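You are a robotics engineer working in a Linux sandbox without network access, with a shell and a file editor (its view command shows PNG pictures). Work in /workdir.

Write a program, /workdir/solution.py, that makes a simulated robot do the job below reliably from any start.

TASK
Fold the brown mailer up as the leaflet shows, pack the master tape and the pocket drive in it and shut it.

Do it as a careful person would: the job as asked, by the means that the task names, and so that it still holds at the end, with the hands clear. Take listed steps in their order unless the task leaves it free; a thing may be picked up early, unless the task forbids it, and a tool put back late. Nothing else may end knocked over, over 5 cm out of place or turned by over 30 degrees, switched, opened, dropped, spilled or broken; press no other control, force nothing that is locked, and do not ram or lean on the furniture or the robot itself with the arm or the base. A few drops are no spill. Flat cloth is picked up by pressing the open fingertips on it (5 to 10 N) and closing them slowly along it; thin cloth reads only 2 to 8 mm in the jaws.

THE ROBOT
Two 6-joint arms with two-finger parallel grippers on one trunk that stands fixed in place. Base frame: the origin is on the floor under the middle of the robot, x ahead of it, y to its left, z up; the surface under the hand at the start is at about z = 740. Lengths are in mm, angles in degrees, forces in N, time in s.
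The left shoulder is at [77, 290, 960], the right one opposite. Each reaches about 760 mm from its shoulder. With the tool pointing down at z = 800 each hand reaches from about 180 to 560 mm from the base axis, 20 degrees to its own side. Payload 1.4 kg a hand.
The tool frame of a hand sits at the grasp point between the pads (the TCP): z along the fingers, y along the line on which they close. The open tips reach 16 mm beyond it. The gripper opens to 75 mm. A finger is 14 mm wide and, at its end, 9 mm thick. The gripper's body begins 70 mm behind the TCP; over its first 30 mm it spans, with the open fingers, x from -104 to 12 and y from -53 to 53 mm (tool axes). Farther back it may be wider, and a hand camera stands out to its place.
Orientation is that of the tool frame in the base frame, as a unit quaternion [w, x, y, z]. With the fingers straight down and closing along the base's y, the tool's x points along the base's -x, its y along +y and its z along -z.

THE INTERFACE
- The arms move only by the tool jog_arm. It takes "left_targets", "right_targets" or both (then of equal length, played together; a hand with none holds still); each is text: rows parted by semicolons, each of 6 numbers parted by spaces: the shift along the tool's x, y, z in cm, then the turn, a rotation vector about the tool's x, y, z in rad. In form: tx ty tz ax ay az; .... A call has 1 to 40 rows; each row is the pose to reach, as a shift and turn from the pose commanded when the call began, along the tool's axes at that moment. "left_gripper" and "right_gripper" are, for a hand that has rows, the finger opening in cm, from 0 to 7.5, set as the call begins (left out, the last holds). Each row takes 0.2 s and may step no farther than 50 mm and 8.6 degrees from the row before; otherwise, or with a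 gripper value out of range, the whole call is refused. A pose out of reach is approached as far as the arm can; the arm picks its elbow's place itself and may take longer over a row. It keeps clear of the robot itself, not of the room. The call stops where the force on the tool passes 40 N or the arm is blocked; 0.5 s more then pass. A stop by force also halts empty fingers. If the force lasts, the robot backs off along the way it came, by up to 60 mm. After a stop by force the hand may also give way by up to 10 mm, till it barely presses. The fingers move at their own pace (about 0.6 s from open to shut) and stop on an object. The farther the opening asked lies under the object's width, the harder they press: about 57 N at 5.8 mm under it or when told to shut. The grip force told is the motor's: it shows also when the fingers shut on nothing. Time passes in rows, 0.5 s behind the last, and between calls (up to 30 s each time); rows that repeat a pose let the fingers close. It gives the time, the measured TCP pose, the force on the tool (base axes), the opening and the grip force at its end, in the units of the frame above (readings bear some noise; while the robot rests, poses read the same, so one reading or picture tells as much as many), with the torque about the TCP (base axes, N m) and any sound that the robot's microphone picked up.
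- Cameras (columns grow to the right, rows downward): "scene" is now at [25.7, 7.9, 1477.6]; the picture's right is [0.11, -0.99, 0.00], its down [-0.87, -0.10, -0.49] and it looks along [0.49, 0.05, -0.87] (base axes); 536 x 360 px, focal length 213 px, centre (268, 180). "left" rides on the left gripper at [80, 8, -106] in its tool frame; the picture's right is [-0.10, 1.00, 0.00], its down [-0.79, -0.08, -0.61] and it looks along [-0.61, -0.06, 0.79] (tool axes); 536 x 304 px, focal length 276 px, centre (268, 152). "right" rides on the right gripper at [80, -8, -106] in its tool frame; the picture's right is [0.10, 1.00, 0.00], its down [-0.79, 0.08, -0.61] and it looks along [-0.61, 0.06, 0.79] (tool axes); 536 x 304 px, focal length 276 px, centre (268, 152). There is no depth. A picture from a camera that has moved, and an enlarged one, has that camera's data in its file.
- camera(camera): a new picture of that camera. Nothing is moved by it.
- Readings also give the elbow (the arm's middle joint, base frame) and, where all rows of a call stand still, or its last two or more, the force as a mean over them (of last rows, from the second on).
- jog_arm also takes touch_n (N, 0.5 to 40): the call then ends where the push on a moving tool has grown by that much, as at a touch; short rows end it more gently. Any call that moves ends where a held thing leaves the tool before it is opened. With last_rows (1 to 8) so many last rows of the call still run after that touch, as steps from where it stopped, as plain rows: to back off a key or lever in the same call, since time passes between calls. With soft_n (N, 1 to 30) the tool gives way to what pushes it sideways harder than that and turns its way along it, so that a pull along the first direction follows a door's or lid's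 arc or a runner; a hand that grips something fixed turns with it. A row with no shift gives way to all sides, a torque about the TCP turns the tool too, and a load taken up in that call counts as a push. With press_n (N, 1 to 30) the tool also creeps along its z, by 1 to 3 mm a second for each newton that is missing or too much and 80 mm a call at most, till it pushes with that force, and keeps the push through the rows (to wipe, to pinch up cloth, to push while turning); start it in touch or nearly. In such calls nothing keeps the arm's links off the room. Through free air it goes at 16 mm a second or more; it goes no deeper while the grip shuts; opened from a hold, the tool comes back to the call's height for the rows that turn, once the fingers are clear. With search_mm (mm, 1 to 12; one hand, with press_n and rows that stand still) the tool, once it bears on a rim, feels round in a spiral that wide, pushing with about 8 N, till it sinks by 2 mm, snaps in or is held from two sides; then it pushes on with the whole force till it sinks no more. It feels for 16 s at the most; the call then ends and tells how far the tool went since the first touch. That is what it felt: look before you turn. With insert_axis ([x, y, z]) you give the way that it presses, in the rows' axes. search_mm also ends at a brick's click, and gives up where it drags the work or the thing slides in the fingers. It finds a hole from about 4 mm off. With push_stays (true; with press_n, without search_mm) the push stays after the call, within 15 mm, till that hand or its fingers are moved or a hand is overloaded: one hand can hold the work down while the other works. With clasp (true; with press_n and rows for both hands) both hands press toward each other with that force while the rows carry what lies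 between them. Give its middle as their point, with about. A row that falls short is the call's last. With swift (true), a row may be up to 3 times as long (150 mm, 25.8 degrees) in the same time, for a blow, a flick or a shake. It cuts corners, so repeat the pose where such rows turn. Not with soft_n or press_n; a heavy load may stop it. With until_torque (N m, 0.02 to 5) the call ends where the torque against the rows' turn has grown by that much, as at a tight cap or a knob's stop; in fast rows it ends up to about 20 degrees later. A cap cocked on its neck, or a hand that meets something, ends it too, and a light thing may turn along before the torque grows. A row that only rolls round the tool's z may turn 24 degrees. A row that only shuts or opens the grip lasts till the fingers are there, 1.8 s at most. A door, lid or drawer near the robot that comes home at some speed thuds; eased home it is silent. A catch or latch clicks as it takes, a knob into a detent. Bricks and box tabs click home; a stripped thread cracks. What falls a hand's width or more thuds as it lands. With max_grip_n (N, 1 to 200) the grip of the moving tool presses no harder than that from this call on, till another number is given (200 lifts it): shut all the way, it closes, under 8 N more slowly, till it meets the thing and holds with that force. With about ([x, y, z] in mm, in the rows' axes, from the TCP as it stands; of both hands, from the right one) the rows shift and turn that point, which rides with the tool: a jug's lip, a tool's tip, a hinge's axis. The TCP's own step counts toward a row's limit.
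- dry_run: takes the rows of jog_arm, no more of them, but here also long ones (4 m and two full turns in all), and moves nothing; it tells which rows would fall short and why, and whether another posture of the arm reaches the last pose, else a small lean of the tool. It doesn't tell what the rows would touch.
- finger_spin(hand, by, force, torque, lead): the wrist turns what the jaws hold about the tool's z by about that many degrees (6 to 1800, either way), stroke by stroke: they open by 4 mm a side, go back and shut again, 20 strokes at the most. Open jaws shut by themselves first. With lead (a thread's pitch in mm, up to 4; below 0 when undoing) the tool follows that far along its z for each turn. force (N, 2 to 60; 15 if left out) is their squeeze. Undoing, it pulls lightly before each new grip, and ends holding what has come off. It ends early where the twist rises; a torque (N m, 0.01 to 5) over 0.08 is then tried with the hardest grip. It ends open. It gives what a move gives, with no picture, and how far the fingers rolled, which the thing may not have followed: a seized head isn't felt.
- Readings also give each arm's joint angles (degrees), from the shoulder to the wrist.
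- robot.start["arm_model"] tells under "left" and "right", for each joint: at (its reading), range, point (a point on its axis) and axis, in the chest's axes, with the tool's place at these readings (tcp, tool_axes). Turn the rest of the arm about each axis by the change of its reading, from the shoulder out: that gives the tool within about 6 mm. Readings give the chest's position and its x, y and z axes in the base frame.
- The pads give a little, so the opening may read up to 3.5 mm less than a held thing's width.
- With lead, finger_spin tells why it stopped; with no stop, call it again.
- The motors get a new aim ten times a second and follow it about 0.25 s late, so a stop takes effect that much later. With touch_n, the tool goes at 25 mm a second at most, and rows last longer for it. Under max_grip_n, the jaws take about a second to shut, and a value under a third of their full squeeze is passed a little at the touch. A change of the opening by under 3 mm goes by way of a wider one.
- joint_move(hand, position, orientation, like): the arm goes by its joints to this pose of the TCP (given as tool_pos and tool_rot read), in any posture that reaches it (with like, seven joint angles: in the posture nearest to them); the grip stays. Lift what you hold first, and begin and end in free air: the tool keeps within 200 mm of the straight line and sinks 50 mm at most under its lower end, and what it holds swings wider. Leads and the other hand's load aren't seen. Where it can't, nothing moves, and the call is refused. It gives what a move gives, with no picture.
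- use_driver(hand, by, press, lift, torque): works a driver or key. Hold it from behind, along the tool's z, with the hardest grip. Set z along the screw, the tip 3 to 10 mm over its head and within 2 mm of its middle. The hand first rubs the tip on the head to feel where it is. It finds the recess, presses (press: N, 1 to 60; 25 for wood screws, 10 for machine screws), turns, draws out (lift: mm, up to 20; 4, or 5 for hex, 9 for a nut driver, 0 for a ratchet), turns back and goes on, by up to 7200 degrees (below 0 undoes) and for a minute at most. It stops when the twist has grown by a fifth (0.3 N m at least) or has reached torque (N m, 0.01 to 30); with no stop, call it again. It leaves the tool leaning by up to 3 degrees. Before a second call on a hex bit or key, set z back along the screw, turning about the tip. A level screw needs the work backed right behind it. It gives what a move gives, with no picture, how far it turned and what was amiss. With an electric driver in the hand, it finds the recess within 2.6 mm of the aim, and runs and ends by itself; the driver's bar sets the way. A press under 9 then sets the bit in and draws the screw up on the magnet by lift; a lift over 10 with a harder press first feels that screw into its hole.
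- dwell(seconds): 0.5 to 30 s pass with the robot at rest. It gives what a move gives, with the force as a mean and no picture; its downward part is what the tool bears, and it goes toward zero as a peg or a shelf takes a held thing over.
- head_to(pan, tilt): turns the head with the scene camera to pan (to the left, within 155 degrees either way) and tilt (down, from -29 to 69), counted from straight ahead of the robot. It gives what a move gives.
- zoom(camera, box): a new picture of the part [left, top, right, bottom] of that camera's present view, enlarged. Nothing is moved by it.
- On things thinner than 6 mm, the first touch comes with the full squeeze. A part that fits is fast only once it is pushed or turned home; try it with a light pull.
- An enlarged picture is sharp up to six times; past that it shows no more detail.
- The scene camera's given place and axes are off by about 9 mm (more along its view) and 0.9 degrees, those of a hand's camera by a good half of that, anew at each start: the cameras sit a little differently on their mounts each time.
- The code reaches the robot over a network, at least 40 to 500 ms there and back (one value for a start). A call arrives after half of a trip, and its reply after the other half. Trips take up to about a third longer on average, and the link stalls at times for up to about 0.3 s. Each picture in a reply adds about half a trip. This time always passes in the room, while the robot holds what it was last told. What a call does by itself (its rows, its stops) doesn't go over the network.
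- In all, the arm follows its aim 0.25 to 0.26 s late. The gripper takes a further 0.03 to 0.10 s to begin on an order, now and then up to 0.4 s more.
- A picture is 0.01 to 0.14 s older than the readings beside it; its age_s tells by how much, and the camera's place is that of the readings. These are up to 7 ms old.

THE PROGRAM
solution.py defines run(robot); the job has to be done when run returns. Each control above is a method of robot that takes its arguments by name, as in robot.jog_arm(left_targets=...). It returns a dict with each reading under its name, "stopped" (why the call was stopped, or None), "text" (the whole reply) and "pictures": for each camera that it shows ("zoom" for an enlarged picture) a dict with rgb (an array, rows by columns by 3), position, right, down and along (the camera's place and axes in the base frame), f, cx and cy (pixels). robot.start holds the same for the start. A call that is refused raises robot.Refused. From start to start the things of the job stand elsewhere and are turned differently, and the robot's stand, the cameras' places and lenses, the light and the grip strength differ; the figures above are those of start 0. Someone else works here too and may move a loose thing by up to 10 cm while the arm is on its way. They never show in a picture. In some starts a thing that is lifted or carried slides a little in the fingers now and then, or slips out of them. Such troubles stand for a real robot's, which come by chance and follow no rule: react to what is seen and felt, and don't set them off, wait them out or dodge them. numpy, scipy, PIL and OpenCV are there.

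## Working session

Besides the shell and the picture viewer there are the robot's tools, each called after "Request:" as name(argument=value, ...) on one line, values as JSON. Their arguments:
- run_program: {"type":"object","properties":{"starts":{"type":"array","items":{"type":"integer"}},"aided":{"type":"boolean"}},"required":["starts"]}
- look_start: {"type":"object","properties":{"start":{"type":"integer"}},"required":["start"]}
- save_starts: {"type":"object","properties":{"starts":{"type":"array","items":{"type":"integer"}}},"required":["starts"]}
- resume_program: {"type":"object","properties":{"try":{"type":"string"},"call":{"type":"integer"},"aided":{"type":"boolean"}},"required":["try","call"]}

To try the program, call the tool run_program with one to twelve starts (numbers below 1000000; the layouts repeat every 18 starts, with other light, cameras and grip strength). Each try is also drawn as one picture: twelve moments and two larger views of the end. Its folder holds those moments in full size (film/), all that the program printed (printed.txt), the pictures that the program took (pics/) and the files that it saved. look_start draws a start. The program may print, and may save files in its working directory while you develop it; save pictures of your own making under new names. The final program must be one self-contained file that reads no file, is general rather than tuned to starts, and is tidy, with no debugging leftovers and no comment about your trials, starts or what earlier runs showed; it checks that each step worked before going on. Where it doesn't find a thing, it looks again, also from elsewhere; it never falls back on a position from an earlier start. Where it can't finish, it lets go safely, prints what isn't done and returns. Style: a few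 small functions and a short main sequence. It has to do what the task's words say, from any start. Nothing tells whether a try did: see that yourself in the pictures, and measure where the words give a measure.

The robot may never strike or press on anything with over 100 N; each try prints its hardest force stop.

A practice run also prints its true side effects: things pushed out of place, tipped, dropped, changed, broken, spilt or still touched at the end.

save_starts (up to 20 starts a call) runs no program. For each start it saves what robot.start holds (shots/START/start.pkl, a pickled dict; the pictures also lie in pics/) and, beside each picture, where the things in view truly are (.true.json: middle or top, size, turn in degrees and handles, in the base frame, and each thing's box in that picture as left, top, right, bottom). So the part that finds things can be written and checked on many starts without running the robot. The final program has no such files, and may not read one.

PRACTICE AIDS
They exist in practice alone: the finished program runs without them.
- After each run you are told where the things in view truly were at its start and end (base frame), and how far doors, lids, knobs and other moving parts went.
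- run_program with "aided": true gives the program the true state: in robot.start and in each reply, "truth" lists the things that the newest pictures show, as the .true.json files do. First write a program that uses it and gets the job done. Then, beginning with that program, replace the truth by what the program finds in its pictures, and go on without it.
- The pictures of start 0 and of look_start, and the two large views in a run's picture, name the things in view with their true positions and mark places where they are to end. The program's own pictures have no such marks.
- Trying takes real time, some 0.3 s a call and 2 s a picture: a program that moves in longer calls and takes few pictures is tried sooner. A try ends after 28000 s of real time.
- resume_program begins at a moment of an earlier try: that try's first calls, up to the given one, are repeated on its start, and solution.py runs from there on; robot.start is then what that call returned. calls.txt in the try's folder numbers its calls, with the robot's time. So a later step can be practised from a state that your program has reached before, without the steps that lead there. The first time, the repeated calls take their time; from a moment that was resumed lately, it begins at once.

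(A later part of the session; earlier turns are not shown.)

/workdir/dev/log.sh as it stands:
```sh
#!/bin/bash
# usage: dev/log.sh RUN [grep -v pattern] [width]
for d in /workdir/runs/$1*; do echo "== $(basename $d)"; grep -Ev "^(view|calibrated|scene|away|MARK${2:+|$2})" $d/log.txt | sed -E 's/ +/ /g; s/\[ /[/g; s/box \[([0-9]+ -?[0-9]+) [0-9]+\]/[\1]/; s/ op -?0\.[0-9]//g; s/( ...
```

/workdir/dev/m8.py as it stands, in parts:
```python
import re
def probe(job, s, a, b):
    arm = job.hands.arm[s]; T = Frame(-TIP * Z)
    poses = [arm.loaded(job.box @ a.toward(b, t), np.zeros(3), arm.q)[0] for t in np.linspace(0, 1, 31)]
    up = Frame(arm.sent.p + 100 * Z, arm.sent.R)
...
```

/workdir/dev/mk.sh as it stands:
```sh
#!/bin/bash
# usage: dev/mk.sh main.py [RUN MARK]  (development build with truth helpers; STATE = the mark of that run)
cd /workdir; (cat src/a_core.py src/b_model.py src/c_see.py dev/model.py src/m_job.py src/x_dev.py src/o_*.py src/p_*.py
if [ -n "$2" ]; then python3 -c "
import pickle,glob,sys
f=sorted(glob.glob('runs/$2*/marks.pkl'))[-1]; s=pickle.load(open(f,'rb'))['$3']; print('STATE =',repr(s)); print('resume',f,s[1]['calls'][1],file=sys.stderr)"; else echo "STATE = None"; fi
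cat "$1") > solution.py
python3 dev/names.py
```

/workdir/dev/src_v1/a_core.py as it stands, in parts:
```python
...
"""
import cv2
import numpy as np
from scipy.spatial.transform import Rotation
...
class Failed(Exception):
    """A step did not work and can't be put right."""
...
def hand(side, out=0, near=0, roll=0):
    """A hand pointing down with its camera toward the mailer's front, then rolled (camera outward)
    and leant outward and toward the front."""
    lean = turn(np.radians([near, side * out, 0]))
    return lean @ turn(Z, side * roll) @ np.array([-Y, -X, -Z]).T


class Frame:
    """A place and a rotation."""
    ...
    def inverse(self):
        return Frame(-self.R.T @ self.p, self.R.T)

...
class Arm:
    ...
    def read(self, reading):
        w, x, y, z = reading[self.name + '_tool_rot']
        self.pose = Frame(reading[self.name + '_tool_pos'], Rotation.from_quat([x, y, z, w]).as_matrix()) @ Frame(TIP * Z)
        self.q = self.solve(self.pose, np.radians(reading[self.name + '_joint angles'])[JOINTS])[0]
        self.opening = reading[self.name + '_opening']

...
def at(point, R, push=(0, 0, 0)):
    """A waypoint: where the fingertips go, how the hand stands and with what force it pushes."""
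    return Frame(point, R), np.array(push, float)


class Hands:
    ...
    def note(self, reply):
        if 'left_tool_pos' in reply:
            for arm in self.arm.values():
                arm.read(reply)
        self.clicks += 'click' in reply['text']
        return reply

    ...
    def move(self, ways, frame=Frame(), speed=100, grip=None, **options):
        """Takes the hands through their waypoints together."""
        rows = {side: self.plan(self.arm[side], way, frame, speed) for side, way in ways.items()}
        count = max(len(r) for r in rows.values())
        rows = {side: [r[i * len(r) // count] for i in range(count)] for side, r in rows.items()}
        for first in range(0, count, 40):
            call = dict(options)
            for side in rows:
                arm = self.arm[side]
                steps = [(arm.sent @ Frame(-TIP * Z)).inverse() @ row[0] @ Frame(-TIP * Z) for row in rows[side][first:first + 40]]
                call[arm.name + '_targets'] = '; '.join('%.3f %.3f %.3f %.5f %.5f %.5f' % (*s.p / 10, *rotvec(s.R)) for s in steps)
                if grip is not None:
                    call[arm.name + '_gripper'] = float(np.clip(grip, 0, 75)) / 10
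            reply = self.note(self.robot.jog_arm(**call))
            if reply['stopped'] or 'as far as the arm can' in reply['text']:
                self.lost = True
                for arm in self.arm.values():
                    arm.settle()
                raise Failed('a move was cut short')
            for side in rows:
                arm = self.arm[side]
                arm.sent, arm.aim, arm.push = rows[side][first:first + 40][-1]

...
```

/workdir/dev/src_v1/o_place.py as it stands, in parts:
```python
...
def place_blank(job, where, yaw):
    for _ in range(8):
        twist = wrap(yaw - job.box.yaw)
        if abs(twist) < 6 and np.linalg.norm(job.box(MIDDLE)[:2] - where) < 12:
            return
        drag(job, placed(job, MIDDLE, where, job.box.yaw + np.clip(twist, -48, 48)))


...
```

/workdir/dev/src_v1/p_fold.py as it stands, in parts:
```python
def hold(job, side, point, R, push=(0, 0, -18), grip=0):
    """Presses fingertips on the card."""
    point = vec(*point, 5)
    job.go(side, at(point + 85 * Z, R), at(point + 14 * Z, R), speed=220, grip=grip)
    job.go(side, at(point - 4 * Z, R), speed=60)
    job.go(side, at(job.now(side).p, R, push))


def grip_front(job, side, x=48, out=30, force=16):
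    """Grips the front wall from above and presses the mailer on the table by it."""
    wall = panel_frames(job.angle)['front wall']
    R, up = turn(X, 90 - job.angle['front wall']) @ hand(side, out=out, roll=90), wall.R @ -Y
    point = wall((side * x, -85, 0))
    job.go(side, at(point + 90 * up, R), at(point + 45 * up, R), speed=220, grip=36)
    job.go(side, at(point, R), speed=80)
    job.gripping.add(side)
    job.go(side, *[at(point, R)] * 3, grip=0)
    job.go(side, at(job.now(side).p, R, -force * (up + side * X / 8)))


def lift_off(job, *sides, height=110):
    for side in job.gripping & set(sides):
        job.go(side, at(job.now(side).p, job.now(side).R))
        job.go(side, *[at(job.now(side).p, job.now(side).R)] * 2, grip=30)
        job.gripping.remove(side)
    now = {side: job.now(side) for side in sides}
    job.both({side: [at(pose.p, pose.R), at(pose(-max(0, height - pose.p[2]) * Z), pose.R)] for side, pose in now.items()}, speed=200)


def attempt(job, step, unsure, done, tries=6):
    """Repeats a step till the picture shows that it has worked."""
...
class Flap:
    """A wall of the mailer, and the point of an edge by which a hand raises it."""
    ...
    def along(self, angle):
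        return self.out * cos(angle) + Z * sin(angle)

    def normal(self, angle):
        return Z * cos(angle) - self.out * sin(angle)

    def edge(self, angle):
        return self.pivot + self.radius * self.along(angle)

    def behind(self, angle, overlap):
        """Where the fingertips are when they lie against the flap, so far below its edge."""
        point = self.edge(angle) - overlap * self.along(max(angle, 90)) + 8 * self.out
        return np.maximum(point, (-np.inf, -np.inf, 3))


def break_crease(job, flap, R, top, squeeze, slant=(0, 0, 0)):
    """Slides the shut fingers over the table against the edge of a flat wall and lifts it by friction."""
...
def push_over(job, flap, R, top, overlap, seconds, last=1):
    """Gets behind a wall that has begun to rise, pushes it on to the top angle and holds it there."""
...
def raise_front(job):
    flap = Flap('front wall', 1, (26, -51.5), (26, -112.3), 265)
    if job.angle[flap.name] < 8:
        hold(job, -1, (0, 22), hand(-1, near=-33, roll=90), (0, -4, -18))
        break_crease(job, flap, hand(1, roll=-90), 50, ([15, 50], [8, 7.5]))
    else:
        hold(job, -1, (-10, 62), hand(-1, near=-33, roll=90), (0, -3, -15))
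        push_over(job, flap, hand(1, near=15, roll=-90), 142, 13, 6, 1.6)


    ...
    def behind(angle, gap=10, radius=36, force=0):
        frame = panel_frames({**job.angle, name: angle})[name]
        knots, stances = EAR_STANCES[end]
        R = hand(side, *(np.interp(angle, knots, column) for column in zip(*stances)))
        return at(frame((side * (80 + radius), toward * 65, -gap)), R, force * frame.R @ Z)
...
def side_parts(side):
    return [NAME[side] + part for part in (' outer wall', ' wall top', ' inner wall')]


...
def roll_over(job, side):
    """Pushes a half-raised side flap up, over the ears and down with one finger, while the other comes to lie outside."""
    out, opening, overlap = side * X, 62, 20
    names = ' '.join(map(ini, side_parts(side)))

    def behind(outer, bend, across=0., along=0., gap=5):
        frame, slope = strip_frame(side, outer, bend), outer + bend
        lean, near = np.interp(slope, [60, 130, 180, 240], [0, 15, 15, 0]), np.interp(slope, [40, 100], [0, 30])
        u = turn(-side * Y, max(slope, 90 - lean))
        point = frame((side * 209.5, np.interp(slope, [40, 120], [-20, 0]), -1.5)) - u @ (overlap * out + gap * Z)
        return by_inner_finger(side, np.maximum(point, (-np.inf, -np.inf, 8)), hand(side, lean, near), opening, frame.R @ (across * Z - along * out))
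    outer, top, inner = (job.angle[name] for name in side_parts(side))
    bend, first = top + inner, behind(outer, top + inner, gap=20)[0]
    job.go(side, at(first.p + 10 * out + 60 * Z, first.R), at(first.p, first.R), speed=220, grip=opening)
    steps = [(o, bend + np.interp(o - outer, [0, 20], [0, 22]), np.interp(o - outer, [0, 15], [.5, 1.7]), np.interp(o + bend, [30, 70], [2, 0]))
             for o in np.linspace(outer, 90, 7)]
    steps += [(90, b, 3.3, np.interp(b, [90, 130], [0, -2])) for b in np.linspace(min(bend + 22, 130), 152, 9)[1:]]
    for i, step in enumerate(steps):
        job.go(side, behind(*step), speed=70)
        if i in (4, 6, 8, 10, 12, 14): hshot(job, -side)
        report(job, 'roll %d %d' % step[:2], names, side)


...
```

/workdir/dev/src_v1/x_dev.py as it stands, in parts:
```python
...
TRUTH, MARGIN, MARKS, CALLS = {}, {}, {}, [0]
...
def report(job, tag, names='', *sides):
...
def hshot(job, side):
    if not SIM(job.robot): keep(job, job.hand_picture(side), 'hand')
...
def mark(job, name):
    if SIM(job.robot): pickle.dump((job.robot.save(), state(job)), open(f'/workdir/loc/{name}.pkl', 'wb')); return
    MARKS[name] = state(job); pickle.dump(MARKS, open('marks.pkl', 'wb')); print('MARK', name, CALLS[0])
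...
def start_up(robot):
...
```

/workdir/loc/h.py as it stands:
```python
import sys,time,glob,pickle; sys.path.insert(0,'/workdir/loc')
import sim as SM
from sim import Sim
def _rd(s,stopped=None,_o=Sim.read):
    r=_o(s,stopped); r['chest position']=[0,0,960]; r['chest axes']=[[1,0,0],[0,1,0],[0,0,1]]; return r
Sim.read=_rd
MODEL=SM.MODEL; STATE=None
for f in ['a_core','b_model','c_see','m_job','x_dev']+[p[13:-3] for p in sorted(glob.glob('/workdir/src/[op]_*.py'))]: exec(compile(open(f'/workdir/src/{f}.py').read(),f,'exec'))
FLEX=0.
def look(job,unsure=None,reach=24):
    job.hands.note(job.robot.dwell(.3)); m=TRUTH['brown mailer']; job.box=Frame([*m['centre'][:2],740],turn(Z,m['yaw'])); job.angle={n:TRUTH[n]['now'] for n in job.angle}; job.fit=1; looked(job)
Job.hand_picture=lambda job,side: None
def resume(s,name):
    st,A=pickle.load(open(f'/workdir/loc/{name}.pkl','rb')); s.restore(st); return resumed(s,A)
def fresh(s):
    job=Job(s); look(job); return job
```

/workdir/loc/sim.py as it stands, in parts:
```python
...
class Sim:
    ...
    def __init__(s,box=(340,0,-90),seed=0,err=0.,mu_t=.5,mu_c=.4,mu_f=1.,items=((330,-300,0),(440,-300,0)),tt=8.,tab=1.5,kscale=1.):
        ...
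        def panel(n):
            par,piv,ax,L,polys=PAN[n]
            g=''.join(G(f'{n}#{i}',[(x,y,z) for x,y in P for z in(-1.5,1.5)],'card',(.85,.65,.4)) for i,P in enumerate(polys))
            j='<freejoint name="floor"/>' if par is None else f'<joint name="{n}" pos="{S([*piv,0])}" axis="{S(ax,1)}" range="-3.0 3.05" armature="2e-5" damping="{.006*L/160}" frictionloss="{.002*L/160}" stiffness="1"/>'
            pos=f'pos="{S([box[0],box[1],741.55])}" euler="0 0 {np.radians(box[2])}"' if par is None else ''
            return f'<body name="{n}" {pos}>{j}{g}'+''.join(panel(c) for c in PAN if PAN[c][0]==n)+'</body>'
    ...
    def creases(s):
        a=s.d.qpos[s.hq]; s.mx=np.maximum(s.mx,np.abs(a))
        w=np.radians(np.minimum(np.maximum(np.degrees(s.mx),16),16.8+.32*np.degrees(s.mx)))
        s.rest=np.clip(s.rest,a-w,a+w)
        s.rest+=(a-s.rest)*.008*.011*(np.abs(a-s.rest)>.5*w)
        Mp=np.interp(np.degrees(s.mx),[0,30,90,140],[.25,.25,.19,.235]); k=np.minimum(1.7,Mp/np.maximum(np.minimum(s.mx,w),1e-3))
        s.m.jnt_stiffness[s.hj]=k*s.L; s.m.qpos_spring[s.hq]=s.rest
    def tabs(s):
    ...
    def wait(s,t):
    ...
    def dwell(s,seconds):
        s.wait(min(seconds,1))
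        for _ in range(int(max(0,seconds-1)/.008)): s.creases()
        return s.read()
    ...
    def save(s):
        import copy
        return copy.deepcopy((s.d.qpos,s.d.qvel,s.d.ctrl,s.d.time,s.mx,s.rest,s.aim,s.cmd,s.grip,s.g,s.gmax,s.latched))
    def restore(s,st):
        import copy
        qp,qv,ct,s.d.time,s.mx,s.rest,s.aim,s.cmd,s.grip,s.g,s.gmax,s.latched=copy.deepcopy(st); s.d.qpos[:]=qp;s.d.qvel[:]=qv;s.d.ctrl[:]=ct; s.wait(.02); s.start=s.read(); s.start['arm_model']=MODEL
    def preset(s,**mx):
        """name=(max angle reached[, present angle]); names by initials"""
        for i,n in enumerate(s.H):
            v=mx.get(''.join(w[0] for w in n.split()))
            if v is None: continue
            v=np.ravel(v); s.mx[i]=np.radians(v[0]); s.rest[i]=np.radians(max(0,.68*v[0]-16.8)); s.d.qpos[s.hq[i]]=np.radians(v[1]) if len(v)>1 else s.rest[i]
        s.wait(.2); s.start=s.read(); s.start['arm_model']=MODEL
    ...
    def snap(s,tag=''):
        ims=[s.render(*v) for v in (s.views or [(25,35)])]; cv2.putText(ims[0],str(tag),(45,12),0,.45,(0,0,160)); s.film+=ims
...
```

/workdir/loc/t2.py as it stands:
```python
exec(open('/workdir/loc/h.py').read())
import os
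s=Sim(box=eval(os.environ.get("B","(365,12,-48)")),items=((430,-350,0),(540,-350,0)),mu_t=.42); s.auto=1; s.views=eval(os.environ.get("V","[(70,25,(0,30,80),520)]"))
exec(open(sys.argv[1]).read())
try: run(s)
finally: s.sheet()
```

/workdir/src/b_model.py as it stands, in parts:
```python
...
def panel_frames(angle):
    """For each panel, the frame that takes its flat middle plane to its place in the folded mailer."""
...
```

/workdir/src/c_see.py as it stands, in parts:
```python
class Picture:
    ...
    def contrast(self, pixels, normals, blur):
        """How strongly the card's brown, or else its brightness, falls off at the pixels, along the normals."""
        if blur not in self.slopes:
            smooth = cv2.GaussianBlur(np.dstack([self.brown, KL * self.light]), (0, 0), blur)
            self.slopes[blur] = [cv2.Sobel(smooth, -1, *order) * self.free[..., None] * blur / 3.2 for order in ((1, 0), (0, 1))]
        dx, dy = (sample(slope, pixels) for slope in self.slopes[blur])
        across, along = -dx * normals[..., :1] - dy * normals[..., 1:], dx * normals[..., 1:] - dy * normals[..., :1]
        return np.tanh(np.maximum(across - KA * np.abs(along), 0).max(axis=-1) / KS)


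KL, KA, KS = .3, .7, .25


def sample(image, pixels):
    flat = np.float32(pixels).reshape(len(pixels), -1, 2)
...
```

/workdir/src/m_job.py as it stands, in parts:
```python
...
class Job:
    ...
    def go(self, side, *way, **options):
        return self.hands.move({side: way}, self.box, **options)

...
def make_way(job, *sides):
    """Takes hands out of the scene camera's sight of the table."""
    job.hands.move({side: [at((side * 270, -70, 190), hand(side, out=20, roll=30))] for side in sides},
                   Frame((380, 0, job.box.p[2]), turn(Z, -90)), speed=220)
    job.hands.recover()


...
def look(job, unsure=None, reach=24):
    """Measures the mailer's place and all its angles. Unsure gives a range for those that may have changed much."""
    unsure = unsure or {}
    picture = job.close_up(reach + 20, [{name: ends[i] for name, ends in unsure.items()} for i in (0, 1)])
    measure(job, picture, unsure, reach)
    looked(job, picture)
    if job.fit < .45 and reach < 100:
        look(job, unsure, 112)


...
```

```bash
cd /workdir; python3 - <<'E'
import re
p='src/a_core.py'; s=open(p).read()
s=s.replace("import cv2\n","import re\n\nimport cv2\n",1)
s=s.replace("""            if reply['stopped'] or 'as far as the arm can' in reply['text']:
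                self.lost = True
""","""            short = max(map(float, re.findall(r'short by ([\\d.]+) mm', reply['text'])), default=0)
            self.lost |= bool(reply['stopped']) or short > 0
            if reply['stopped'] or short > 6:
""")
open(p,'w').write(s)
p='src/c_see.py'; s=open(p).read()
s=s.replace("KL * self.light",".3 * self.light").replace("KA * np.abs",".7 * np.abs").replace("/ KS)","/ .25)").replace("KL, KA, KS = .3, .7, .25\n\n\n","")
open(p,'w').write(s)
p='src/m_job.py'; s=open(p).read()
s=s.replace("job.fit < .45 and","job.fit < .7 and")
open(p,'w').write(s)
E
cat > dev/m13.py <<'E'
def run(robot):
    job = start_up(robot); job.items = {}
    place_blank(job, (390, 40), -47)
    attempt(job, raise_front, {'front wall': (0, 100)}, lambda: job.angle['front wall'] > 8)
    flap = Flap('front wall', 1, (26, -51.5), (26, -112.3), 265); R = hand(1, near=15, roll=-90)
    hold(job, -1, (-10, 62), hand(-1, near=-33, roll=90), (0, -3, -15))
    for top, secs in ((142, .5), (142, 8), (142, 30), (142, 30), (168, .5)):
        push_over(job, flap, R, top, 13, secs, 1.6); job.angle['front wall'] = TRUTH['front wall']['now']
        job.hands.note(robot.dwell(seconds=10)); report(job, 'later', 'fw')
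    mark(job, 'front')
    for a in (85, 70, 55):
        p = lambda a, f=0: at(flap.edge(a) - 13 * flap.along(a) + 8 * Y, hand(1, near=-5, roll=-90), -f * flap.normal(a))
        job.go(1, at(flap.edge(90) + (0, -20, 30), R), at(flap.edge(90) + (0, 30, 30), R), p(115), speed=150)
        job.go(1, p(95), p(a, (100 - a) / 15), speed=50); report(job, 'outward', 'fw', 1)
        job.go(1, p(100), p(115), at(flap.edge(90) + (0, 30, 30), R), speed=100); report(job, 'free', 'fw', 1)
    job.hands.note(robot.dwell(seconds=20)); report(job, 'later', 'fw')
E
dev/mk.sh dev/m13.py
```

```text
undefined: none
```

Request:
run_program(starts=[12], aided=true)

```text
start 12: the program ran to its end; ended at 354 s after 93 calls; force stops 0; side effects: mailer back is still touched; picture: runs/041_start12/film.png
truly, at the start (base frame, mm): brown mailer middle [378.0, 2.0, 741.0], turned -80.0 degrees; master tape middle [363.0, -278.0, 748.0], turned -73.0 degrees; brown mailer inside top [382.0, 3.0, 743.0], turned -80.0 degrees; pocket drive middle [552.0, -222.0, 748.0], turned 9.0 degrees; brown mailer left outer wall middle [358.0, 114.0, 741.0], turned to -0.0 degrees (shut 90.0, open 0.0); brown mailer left front ear middle [280.0, 89.0, 741.0], turned to -0.0 degrees (shut 90.0, open 0.0); brown mailer left wall top middle [352.0, 148.0, 741.0], turned to -0.0 degrees (shut 90.0, open 0.0); brown mailer left inner wall middle [346.0, 180.0, 741.0], turned to -0.0 degrees (shut 90.0, open 0.0); brown mailer front wall middle [298.0, -12.0, 741.0], turned to 0.0 degrees (shut 90.0, open 0.0); brown mailer left back ear middle [439.0, 117.0, 741.0], turned to 0.0 degrees (shut 90.0, open 0.0); brown mailer back wall middle [459.0, 17.0, 741.0], turned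 to -0.0 degrees (shut 90.0, open 0.0); brown mailer right inner wall middle [410.0, -176.0, 741.0], turned to -0.0 degrees (shut 90.0, open 0.0); brown mailer right front ear middle [317.0, -113.0, 741.0], turned to -0.0 degrees (shut 90.0, open 0.0); brown mailer right wall top middle [404.0, -143.0, 741.0], turned to -0.0 degrees (shut 90.0, open 0.0); brown mailer right outer wall middle [398.0, -110.0, 741.0], turned to -0.0 degrees (shut 90.0, open 0.0); brown mailer left lid wing middle [521.0, 124.0, 741.0], turned to 0.0 degrees (shut 90.0, open 0.0)
truly, at the end (base frame, mm): brown mailer middle [367.0, 8.0, 742.0], turned -48.0 degrees; master tape middle [363.0, -278.0, 748.0], turned -73.0 degrees; brown mailer inside top [370.0, 11.0, 743.0], turned -48.0 degrees; pocket drive middle [552.0, -222.0, 748.0], turned 9.0 degrees; brown mailer back wall middle [428.0, 64.0, 741.0], turned to 0.0 degrees (shut 90.0, open 0.0); brown mailer front wall middle [321.0, -34.0, 769.0], turned to 67.6 degrees (shut 90.0, open 0.0); brown mailer lid middle [488.0, 117.0, 741.0], turned to 0.0 degrees (shut 90.0, open 0.0); brown mailer left back ear middle [358.0, 138.0, 742.0], turned to 0.1 degrees (shut 90.0, open 0.0); brown mailer right back ear middle [496.0, -14.0, 742.0], turned to 0.2 degrees (shut 90.0, open 0.0); brown mailer right front ear middle [388.0, -111.0, 768.0], turned to -5.3 degrees (shut 90.0, open 0.0); brown mailer left lid wing middle [425.0, 187.0, 742.0], turned to 0.1 degrees (shut 90.0, open 0.0); brown mailer left outer wall middle [291.0, 93.0, 742.0], turned to 0.0 degrees (shut 90.0, open 0.0); brown mailer right lid wing middle [551.0, 47.0, 742.0], turned to 0.1 degrees (shut 90.0, open 0.0); brown mailer right outer wall middle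 [444.0, -76.0, 742.0], turned to 0.0 degrees (shut 90.0, open 0.0); brown mailer left wall top middle [268.0, 118.0, 742.0], turned to 0.4 degrees (shut 90.0, open 0.0); brown mailer left front ear middle [250.0, 41.0, 767.0], turned to -7.1 degrees (shut 90.0, open 0.0)
truly, parts that move: brown mailer left outer wall turns from 90 (shut) to 0 (open) degrees: -0 at the start, -0 to 0.1 on the way, 0 at the end; brown mailer left front ear turns from 90 (shut) to 0 (open) degrees: -0 at the start, -19.9 to -0 on the way, -7.1 at the end; brown mailer left wall top turns from 90 (shut) to 0 (open) degrees: -0 at the start, -0 to 0.6 on the way, 0.4 at the end; brown mailer left inner wall turns from 90 (shut) to 0 (open) degrees: -0 at the start, -0 to -0 on the way, -0 at the end; brown mailer front wall turns from 90 (shut) to 0 (open) degrees: 0 at the start, 0 to 146.2 on the way, 67.6 at the end; brown mailer left back ear turns from 90 (shut) to 0 (open) degrees: 0 at the start, -0.1 to 0.1 on the way, 0.1 at the end; brown mailer back wall turns from 90 (shut) to 0 (open) degrees: -0 at the start, -0 to 0.2 on the way, 0 at the end; brown mailer right inner wall turns from 90 (shut) to 0 (open) degrees: -0 at the start, -0 to -0 on the way, -0 at the end
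```

```bash
cd /workdir; grep -E "^(view|calib|scene)" runs/041*/log.txt | cut -c1-150;  dev/log.sh 041 'xxx' 150
```

```text
view 1 248 0.97 [-6.   9.1 -3.9  1.3 -1.1  0.8]
view 1 202 0.97 [-1.3 11.4 -5.8  1.1 -2.1  1.1]
view 1 203 0.98 [ -0.9   1.9 -10.6   1.3  -0.1   1.9]
view 1 227 0.98 [-8.1  1.  -4.6  1.1 -0.5  0.5]
view 1 181 0.96 [-5.4 11.5 -3.2  1.6 -1.7  0.4]
view -1 218 0.98 [-15.5  -4.5  12.7  -4.   -1.3  -0.6]
view -1 240 0.97 [-12.6  -6.9  15.4  -3.5  -1.5   0.5]
view -1 267 0.81 [-8.  13.  25.4 -2.3  1.8  2.6]
view -1 229 0.97 [-21.   11.   12.   -4.7   1.3  -2. ]
view -1 184 0.98 [-11.7  -5.3  10.1  -2.9  -1.7  -1.4]
calibrated [  5.3  -4.5  -0.    0.8   0.1  -0.1   0.1  -1.6   0.1  -1.2  -0.9  -2.4   1.1  -0.   -0.1   0.1 -10.3   1.6  -1.4  -0.3  -0.1   0.5   4.  
scene [-3.7 -6.5  2.8 -0.3 -0.2 -0. ]
== 041_start12
 -3] rms 0.72
look #31 fit 0.99 box [372 3 740] -79 err [-5 1] 0 tilt 0 
dragged #35 t=85 [375 10] -52/0 R [105 -25 3] F [-0 2 -6] L [-119 75 1] F [-1 -1 -4]
look #38 fit 0.98 box [369 11 740] -52 err [-5 1] 0 tilt 0 
dragged #41 t=99 [366 8] -49/0 R [69 -69 3] F [-0 -2 -5 ] L [-106 84 3] F [-1 -1 -4]
look #44 fit 0.98 box [361 10 740] -48 err [-5 2] 0 tilt 0 
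touch #50 t=120 [366 8] -49/0 fw=-0 R [29 -120 -3] F [-0 6 -2] L [1 21 2] F [1 -3 -17]
lift #51 t=123 [367 9] -48/0 fw=43 R [30 -103 38] F [0 7 -0] L [1 22 2] F [1 -3 -17]
look #55 fit 0.99 box [362 10 740] -47 err [-4 1] 0 tilt 0 fw=20(17)
over #61 t=151 [367 9] -48/0 fw=139 l=0 llw=0 R [27 -14 35] F [-0 3 -6] L [-9 62 2] F [0 -2 -13]
rest #62 t=154 [367 9] -48/0 fw=76 l=0 llw=0 R [25 -87 78] F [0 -0 1] L [-9 61 2] F [0 -2 -13]
later #63 t=165 [367 9] -48/0 fw=76
over #66 t=179 [367 9] -48/0 fw=139 l=0 llw=0 R [27 -16 32] F [0 3 -5] L [-9 61 2] F [0 -2 -13]
rest #67 t=182 [367 9] -48/0 fw=83 l=0 llw=0 R [27 -87 76] F [0 -1 2] L [-9 61 2] F [0 -2 -13]
later #68 t=192 [367 9] -48/0 fw=83
over #71 t=229 [367 9] -48/0 fw=140 l=0 llw=0 R [28 -17 32] F [-0 3 -5] L [-9 61 2] F [0 -2 -13]
rest #72 t=231 [367 9] -48/0 fw=83 l=0 llw=0 R [24 -89 81 ] F [-0 0 -0] L [-9 61 2] F [0 -2 -13]
later #73 t=242 [367 9] -48/0 fw=83
over #76 t=279 [367 9] -48/0 fw=140 l=0 llw=0 R [26 -17 31] F [0 3 -4] L [-9 61 2] F [0 -1 -13]
rest #77 t=281 [367 9] -48/0 fw=83 l=0 llw=0 R [27 -87 78] F [-0 -0 0] L [-9 61 2] F [0 -1 -13]
later #78 t=292 [367 9] -48/0 fw=83
over #81 t=299 [367 9] -48/0 fw=146 l=0 llw=0 R [26 -13 27] F [-1 5 -15] L [-9 61 2] F [0 -1 -13]
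rest #82 t=302 [367 9] -48/0 fw=86 l=0 llw=0 R [26 -89 78] F [0 -0 0] L [-9 61 2] F [0 -1 -13]
later #83 t=313 [367 8] -48/0 fw=86
outward #85 t=316 [367 8] -48/0 fw=76 R [26 -54 47] F [-0 -0 -0]
free #86 t=319 [367 8] -48/0 fw=75 R [25 -22 89] F [0 -0 1]
outward #88 t=323 [367 8] -48/0 fw=59 R [25 -69 42] F [0 -0 0]
free #89 t=326 [367 8] -48/0 fw=68 R [23 -21 90] F [0 -0 1 ]
outward #91 t=330 [367 8] -48/0 fw=44 R [24 -79 35] F [0 -1 0]
free #92 t=332 [367 8] -48/0 fw=68 R [27 -22 91] F [-0 0 -0]
later #93 t=353 [367 8] -48/0 fw=68
```

```bash
cd /workdir
for d in runs/03[2-9]* runs/04*; do [ -f $d/log.txt ] && grep -HE "^(touch|lift).* bw=" $d/log.txt | sed -E 's/runs.//; s/.log.txt//; s/ +/ /g; s/box \[[^]]*\]//; s/ R \[.*//' | cut -c1-120; done; for d in runs/03[2-9]* runs/04*; do [ -f $d/log.txt ] && grep -hE "^lift.* (fw|row|low)=" $d/log.txt | grep -oE "(fw|row|low)=-?[0-9]+" | tr '\n' ' '; done
```

```text
034_start12:touch #71 t=180  -49/0 bw=0 L [-90.3 205. -1.6] F [ 1.9 -6.9 -3.5] op 0.0
034_start12:lift #72 t=183  -49/0 bw=0 L [-89.7 115. 110.1] F [-0.1 0.1 0.9] op 0.0
034_start12:touch #86 t=213  -49/0 bw=0 L [-91.5 204.1 -1.7] F [ 2. -7.1 -3.4] op 0.0
034_start12:lift #87 t=216  -49/0 bw=0 L [-88.4 115. 109.6] F [-0.3 0.1 1.2] op 0.0
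034_start12:touch #101 t=245  -48/0 bw=0 L [-89.7 205.1 -1.9] F [ 1.8 -6.6 -3.4] op 0.0
034_start12:lift #102 t=248  -48/0 bw=0 L [-88.3 116.1 110.5] F [-0. 0. 0.5] op 0.0
034_start12:touch #116 t=278  -48/0 bw=0 L [-88.8 205.4 -1.5] F [ 1.9 -6.7 -3.6] op 0.0
034_start12:lift #117 t=281  -48/0 bw=0 L [-86. 115.4 109.6] F [-0.4 0.2 1.2] op 0.0
034_start12:touch #131 t=310  -48/0 bw=0 L [-89.1 205.2 -1.7] F [ 1.8 -6.5 -3.6] op 0.0
034_start12:lift #132 t=314  -48/0 bw=0 L [-86.7 117.4 110.7] F [ 0. -0.1 0.5] op 0.0
034_start12:touch #146 t=343  -48/0 bw=0 L [-90. 204.8 -1.6] F [ 1.8 -6.8 -3.5] op 0.0
034_start12:lift #147 t=346  -48/0 bw=0 L [-87.1 116. 110.1] F [-0.2 0.1 0.9] op 0.0
034_start30:touch #71 t=170  -47/0 bw=0 L [-91.5 204.9 -2.8] F [ 2. -6.9 -3.5] op 0.2
034_start30:lift #72 t=173  -47/0 bw=0 L [-89.3 115.5 109. ] F [-0.3 0.1 1. ] op 0.2
034_start30:touch #86 t=202  -47/0 bw=0 L [-92.2 204.8 -2.9] F [ 2. -7.2 -3.3] op 0.2
034_start30:lift #87 t=205  -47/0 bw=0 L [-89.2 115.5 110.2] F [-0.1 0.1 0.4] op 0.2
034_start30:touch #101 t=233  -47/0 bw=0 L [-91.9 205. -2.6] F [ 1.9 -7.3 -3.5] op 0.2
034_start30:lift #102 t=236  -47/0 bw=0 L [-90.3 115.5 108.5] F [-0.3 0.3 1.3] op 0.2
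034_start30:touch #116 t=264  -47/0 bw=0 L [-90.9 205.5 -2.7] F [ 1.9 -7.1 -3.2] op 0.2
034_start30:lift #117 t=267  -47/0 bw=0 L [-88.9 116.1 108.9] F [-0.4 0. 1.2] op 0.2
034_start30:touch #131 t=295  -47/0 bw=0 L [-90.7 205.6 -2.9] F [ 2.1 -7. -3.6] op 0.2
034_start30:lift #132 t=298  -47/0 bw=0 L [-89. 116.5 109.3] F [-0.3 0.2 0.8] op 0.2
034_start30:touch #146 t=326  -47/0 bw=0 L [-90.8 204.2 -2.9] F [ 1.9 -7.3 -2.9] op 0.2
034_start30:lift #147 t=329  -47/0 bw=0 L [-87.8 115.9 109.3] F [-0.3 0.1 0.9] op 0.2
034_start48:touch #71 t=154  -48/0 bw=0 L [-90.8 204.8 -2.2] F [ 1.9 -6.9 -3.4] op 0.1
034_start48:lift #72 t=157  -48/0 bw=0 L [-89. 116. 111.] F [-0.1 0.2 0.3] op 0.1
034_start48:touch #86 t=181  -48/0 bw=0 L [-90. 205.1 -2.1] F [ 1.8 -6.7 -3.6] op 0.1
034_start48:lift #87 t=184  -48/0 bw=0 L [-88.6 116.1 109.9] F [-0.2 0.2 0.8] op 0.1
034_start48:touch #101 t=208  -48/0 bw=0 L [-91.1 204.7 -2.5] F [ 1.9 -6.9 -3.3] op 0.1
034_start48:lift #102 t=211  -48/0 bw=0 L [-89.9 116.1 109.8] F [-0.1 0. 0.7] op 0.1
034_start48:touch #116 t=236  -48/0 bw=0 L [-89.9 204.9 -1.7] F [ 1.9 -6.8 -3.8] op 0.1
034_start48:lift #117 t=239  -48/0 bw=0 L [-87.3 116.7 110.8] F [-0.1 0. 0.6] op 0.1
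034_start48:touch #131 t=262  -48/0 bw=0 L [-90.7 204.6 -1.8] F [ 1.9 -6.8 -3.7] op 0.1
034_start48:lift #132 t=265  -48/0 bw=0 L [-89.4 115.8 110.6] F [-0.2 0.2 0.7] op 0.1
034_start48:touch #146 t=290  -48/0 bw=0 L [-90.6 204.7 -1.8] F [ 1.8 -6.9 -3.5] op 0.1
034_start48:lift #147 t=293  -48/0 bw=0 L [-89.2 116.1 110.7] F [-0.1 -0.1 0.6] op 0.1
035_start12:touch #49 t=101  -49/0 bw=0 L [-90.2 203.6 -2.6] F [ 2.2 -7. -3.5] op 0.0
035_start12:lift #50 t=103  -49/0 bw=7 L [-89.6 199.9 26.3] F [ 2.2 -8. 0.9] op 0.0
035_start12:touch #54 t=110  -49/0 bw=0 L [-92.3 203.9 -2.4] F [ 2.2 -7.2 -3.5] op 0.0
035_start12:lift #55 t=112  -49/0 bw=6 L [-92.1 200.2 24.6] F [ 2.5 -8.1 1.5] op 0.0
035_start12:touch #59 t=120  -49/0 bw=0 L [-98. 201.1 -2.2] F [ 2.1 -6.8 -3.8] op 0.0
035_start12:lift #60 t=121  -49/0 bw=7 L [-97.4 196. 26.6] F [ 2.3 -7.7 0.6] op 0.0
035_start12:touch #64 t=129  -49/0 bw=0 L [-91.2 202.7 -1.9] F [ 2.4 -7. -3.6] op 0.0
035_start12:lift #65 t=130  -49/0 bw=7 L [-90.6 199.3 27.4] F [ 2.6 -7.8 0.4] op 0.0
035_start12:touch #69 t=138  -49/0 bw=0 L [-91. 203. -1.8] F [ 2.2 -7.3 -3.5] op 0.0
035_start12:lift #70 t=139  -49/0 bw=6 L [-91.2 200.3 25.3] F [ 2.3 -8.2 1.6] op 0.0
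035_start12:touch #74 t=147  -49/0 bw=0 L [-84.9 205.3 -2.5] F [ 2.3 -7.1 -3.4] op 0.0
035_start12:lift #75 t=148  -49/0 bw=7 L [-84.7 201.7 28.4] F [ 2.5 -7.8 0. ] op 0.0
036_start12:touch #81 t=203  -48/0 bw=0 L [-88.4 204.5 -2.3] F [ 1.7 -6.6 -3.7] op 0.0
036_start12:lift #82 t=207  -48/0 bw=3 L [-83.6 120.9 108.9] F [ 0.2 -0.5 1.2] op 0.0
036_start12:touch #96 t=238  -48/0 bw=4 L [-88.1 204.1 -2.5] F [ 2. -6.6 -3.7] op 0.0
036_start12:lift #97 t=241  -48/0 bw=42 L [-87.6 146.4 114.2] F [ 1.7 -5. -1.2] op 0.0
040_start10:touch #85 t=201  -49/0 bw=0 L [-89. 204.9 -2.9] F [ 1.9 -6.7 -3.7] op 0.2
040_start10:lift #86 t=204  -49/0 bw=4 L [-84. 120.4 109.5] F [ 0.1 -0.5 0.7] op 0.2
040_start10:touch #100 t=232  -49/0 bw=4 L [-88. 205. -2.6] F [ 1.8 -6.8 -3.6] op 0.2
040_start10:lift #101 t=236  -49/0 bw=42 L [-87.8 147.7 113.5] F [ 1.7 -5. -1. ] op 0.2
040_start12:touch #91 t=214  -49/0 bw=0 L [-89. 204.4 -2.2] F [ 1.8 -6.7 -3.6] op 0.1
040_start12:lift #92 t=218  -49/0 bw=3 L [-84.8 120.5 108.5] F [ 0.1 -0.5 1.5] op 0.1
040_start12:touch #106 t=247  -49/0 bw=3 L [-87.6 204.6 -2.2] F [ 2. -6.5 -3.9] op 0.1
040_start12:lift #107 t=250  -49/0 bw=42 L [-87.7 148. 114.5] F [ 1.7 -5.2 -1.2] op 0.1
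fw=46 fw=45 fw=44 fw=46 low=5 low=11 low=17 low=35 low=35 low=42 fw=46 fw=45 row=43 fw=43 
```

```bash
cd /workdir; python3 - <<'E'
p='loc/sim.py'; s=open(p).read()
s=s.replace('frictionloss="{.002*L/160}" stiffness="1"','frictionloss="{.028*L/160}" solimpfriction=".9999 .9999 .001" solreffriction=".004 1" stiffness="1"')
old=s[s.index("        w=np.radians(np.minimum(np.maximum(np.degrees(s.mx),16)"):s.index("        s.m.jnt_stiffness[s.hj]")]
new='''        s.cr=getattr(s,'cr',0*a); s.cr+=(.05*s.mx-s.cr)*.002*(np.abs(a)>s.mx-.14)*(s.mx>.5)
        w=np.radians(np.minimum(np.maximum(np.degrees(s.mx),16),16.8+.32*np.degrees(s.mx)))-s.cr
        Mp=np.interp(np.degrees(s.mx),[0,30,90,140],[.25,.25,.21,.235])-.056; k=np.minimum(1.5,Mp/np.maximum(np.minimum(s.mx,w),1e-3)); w=w+.028/k
        s.rest=np.clip(s.rest,a-w,a+w)
'''
s=s.replace(old,new)
s=s.replace("s.rest[i]=np.radians(max(0,.68*v[0]-16.8)); s.d.qpos[s.hq[i]]=np.radians(v[1]) if len(v)>1 else s.rest[i]","s.cr[i]=.05*s.mx[i]; u=max(0,.73*v[0]-16.8); s.rest[i]=np.radians(max(0,u-.16*(v[0]-u))); s.d.qpos[s.hq[i]]=np.radians(v[1] if len(v)>1 else u)")
s=s.replace("s.gmax,s.latched))","s.gmax,s.latched,s.cr))").replace("s.gmax,s.latched=copy.deepcopy(st);","s.gmax,s.latched,*cr=copy.deepcopy(st); s.cr=cr[0] if cr else 0*s.mx;")
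open(p,'w').write(s)
E
cat > loc/mk_ears.py <<'E'
def run(s):
    s.preset(fw=(140,75),bw=(134,69),rfe=160,lfe=160,rbe=130,lbe=130,llw=55); s.wait(1)
    job=fresh(s); make_way(job,1,-1); look(job); mark(job,'ears'); s.snap()
E
B="(380,22,-90)" python3 loc/t2.py loc/mk_ears.py
```

```text
look      #1 fit 1.00 box [380.  22. 740.] -90.0 err [0. 0.] 0.0 tilt 0 fw=75(75) bw=69(69) rfe=100(100) rbe=78(78) lfe=100(100) lbe=78(78) llw=23(23)
look      #5 fit 1.00 box [380.  22. 740.] -90.0 err [0. 0.] 0.0 tilt 0 fw=75(75) bw=69(69) rfe=100(100) rbe=78(78) lfe=100(100) lbe=78(78) llw=23(23)
```

```bash
cd /workdir; python3 - <<'E'
p='src/p_fold.py'; s=open(p).read()
old=s[s.index("def grip_front("):s.index("def lift_off(")]
new='''def grip_panel(job, side, name, point, R, force):
    """Grips a panel where it would be if it stood upright, sets it so and presses the mailer on the table by it."""
    upright = Frame(point, R)
    now = panel_frames(job.angle)[name] @ panel_frames({'front wall': 91, 'back wall': 91})[name].inverse() @ upright
    job.go(side, at(now(-95 * Z) + 25 * Z, now.R), at(now(-70 * Z), now.R), speed=220, grip=50)
    job.go(side, at(now.p, now.R), speed=90)
    job.gripping.add(side)
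    job.go(side, *[at(now.p, now.R)] * 3, grip=0)
    if not 1 < job.hands.arm[side].opening < 8:
        raise Failed('the fingers missed the ' + name)
    job.go(side, at(upright.p + (job.now(side).p - now.p) * (1, 0, 1), R, -force * Z), speed=50)


def grip_front(job, side, x=48, out=30, force=16):
    grip_panel(job, side, 'front wall', (side * x, -51, 35), hand(side, out, -1, 90), force)


def grip_lid(job, side):
    grip_panel(job, side, 'lid', (side * 52, 50, 72), hand(side, 58, 1, 90), 15)


'''
s=s.replace(old,new)
s=s.replace("""        job.go(side, *[at(job.now(side).p, job.now(side).R)] * 2, grip=30)
        job.gripping.remove(side)
""","""        job.go(side, *[at(job.now(side).p, job.now(side).R)] * 2, grip=45)
        job.go(side, at(job.now(side)(-70 * Z), job.now(side).R), speed=150)
        job.gripping.remove(side)
""")
s=s.replace("push_over(job, flap, hand(1, near=15, roll=-90), 142, 13, 6, 1.6)","push_over(job, flap, hand(1, near=15, roll=-90), 148, 13, 7, 2.8)")
old=s[s.index("    for i, step in enumerate(steps):"):]
new='''    for i in range(0, len(steps), 3):
        job.go(side, *(behind(*step) for step in steps[i:i + 3]), speed=70)
        report(job, 'roll %d %d' % steps[i + 2][:2], names + ' fw bw', side)


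def squeeze_home(job, side):
    names = ' '.join(map(ini, side_parts(side)))
    R = hand(side, 0, 30)
    for gap, height in ((46, 30), (32, 27), (22, 24), (14, 22), (0, 22)):
        job.go(side, *[at((side * (80 + gap / 12), 0, height), R, -3 * Z)] * 2, grip=gap)
        if gap in (22, 0): hshot(job, side)
        report(job, 'shut%d clicks %d' % (gap, job.hands.clicks), names + ' fw bw', side)


def fold_side(job, side):
    names = side_parts(side)
    grip_lid(job, -side)
    report(job, 'lid held', 'fw bw l', -side)

    def end_height():
        return panel_frames(job.angle)[names[2]]((side * 209.5, 0, 0))[2]
    job.angle['back wall'] = 90
    if end_height() < 15:
        break_crease(job, Flap(names[0], side, (side * 83.3, -27), (side * 209.5, -27), 160), hand(side), 55, ([3, 15], [6, 3]))
        make_way(job, side)
        look(job, dict.fromkeys(names[:2], (0, 50)))
    if end_height() >= 15:
        roll_over(job, side)
        squeeze_home(job, side)
'''
s=s.replace(old,new)
open(p,'w').write(s)
E
cat > loc/a1.py <<'E'
def run(s):
    job=resume(s,'ears'); s.auto=0
    grip_front(job,-1); report(job,'front','fw',-1); lift_off(job,-1); make_way(job,-1); look(job); s.auto=1
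    fold_side(job,1)
    job.go(1,*[at(job.now(1).p,job.now(1).R)]*3,grip=40); report(job,'open','row rwt riw',1)
    lift_off(job,1,-1); make_way(job,1,-1); look(job); report(job,'away'); mark(job,'one')
E
V="[(25,25,(0,20,80),560)]" python3 loc/t2.py loc/a1.py | cut -c1-330
```

```text
front     #9 t=13 box [379  18 742] -91/0 fw=90 L [-47.8 -51.8  35. ] F [ -0.6  -0.4 -14.6] op 2.9 NEAR L.f|fw L.f|lfe
look      #17 fit 1.00 box [380.8  18.2 740. ] -90.8 err [0. 0.] 0.0 tilt 0 fw=85(85) bw=69(69) rfe=100(100) rbe=77(77) lfe=98(98) lbe=77(77) llw=23(23)
lid held  #21 t=31 box [377  10 742] -90/0 fw=81 bw=87 l=3 L [-55.5  50.6  71.8] F [  0.6   0.3 -15.5] op 2.8 LIMIT {'left': (0, [2.0, 56.0, 55.0, 87.0, 31.0, -86.0])} HITS left body|left lid wing 26 NEAR L.body|llw:-3 L.body|tf:13 L.f|fw L.f|l L.f|lfe L.f|llw
touch     #24 t=37 box [377  10 742] -90/0 row=0 R [213.6 -25.4   3.1] F [-4.8  0.1 -3.3] op -0.0 L [-56.   50.5  71.3] F [  0.7   0.1 -15.3] op 2.9 HITS left body|left lid wing 22 NEAR L.body|llw:-3 L.f|bw L.f|l L.f|llw R.f|riw
lift      #25 t=40 box [377  10 742] -90/0 row=0 R [147.1 -22.1 102. ] F [0.3 0.  1.3] op -0.0 L [-56.3  50.5  71.1] F [  0.8   0.1 -15.3] op 2.8 HITS left body|left lid wing 11 NEAR L.body|llw:-2 L.f|bw L.f|l L.f|llw R.body|rlw:11 R.f|riw
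look      #28 fit 1.00 box [377.3   9.6 740. ] -90.0 err [0. 0.] 0.0 tilt 0 fw=81(81) bw=87(87) rfe=99(99) rbe=77(77) lfe=97(97) lbe=77(77)
open      #29 t=45 box [377  10 742] -90/0 row=0 rwt=-0 riw=-0 R [278.9 -68.2 186.2] F [-0.  0. -0.] op 40.0 HITS left body|left lid wing 11 NEAR L.body|llw:-2 L.body|tf:14 L.f|bw L.f|l L.f|llw
look      #35 fit 1.00 box [375.7   9.6 740. ] -90.2 err [0. 0.] 0.0 tilt 0 fw=80(80) bw=80(80) rfe=99(99) rbe=77(77) lfe=97(97) lbe=77(77) llw=14(14)
away      #35 t=52 box [376  10 742] -90/0  HITS left body|left lid wing 10 NEAR L.body|llw:-2 L.body|tf:14 L.f|bw L.f|l L.f|llw L.f|tf
```

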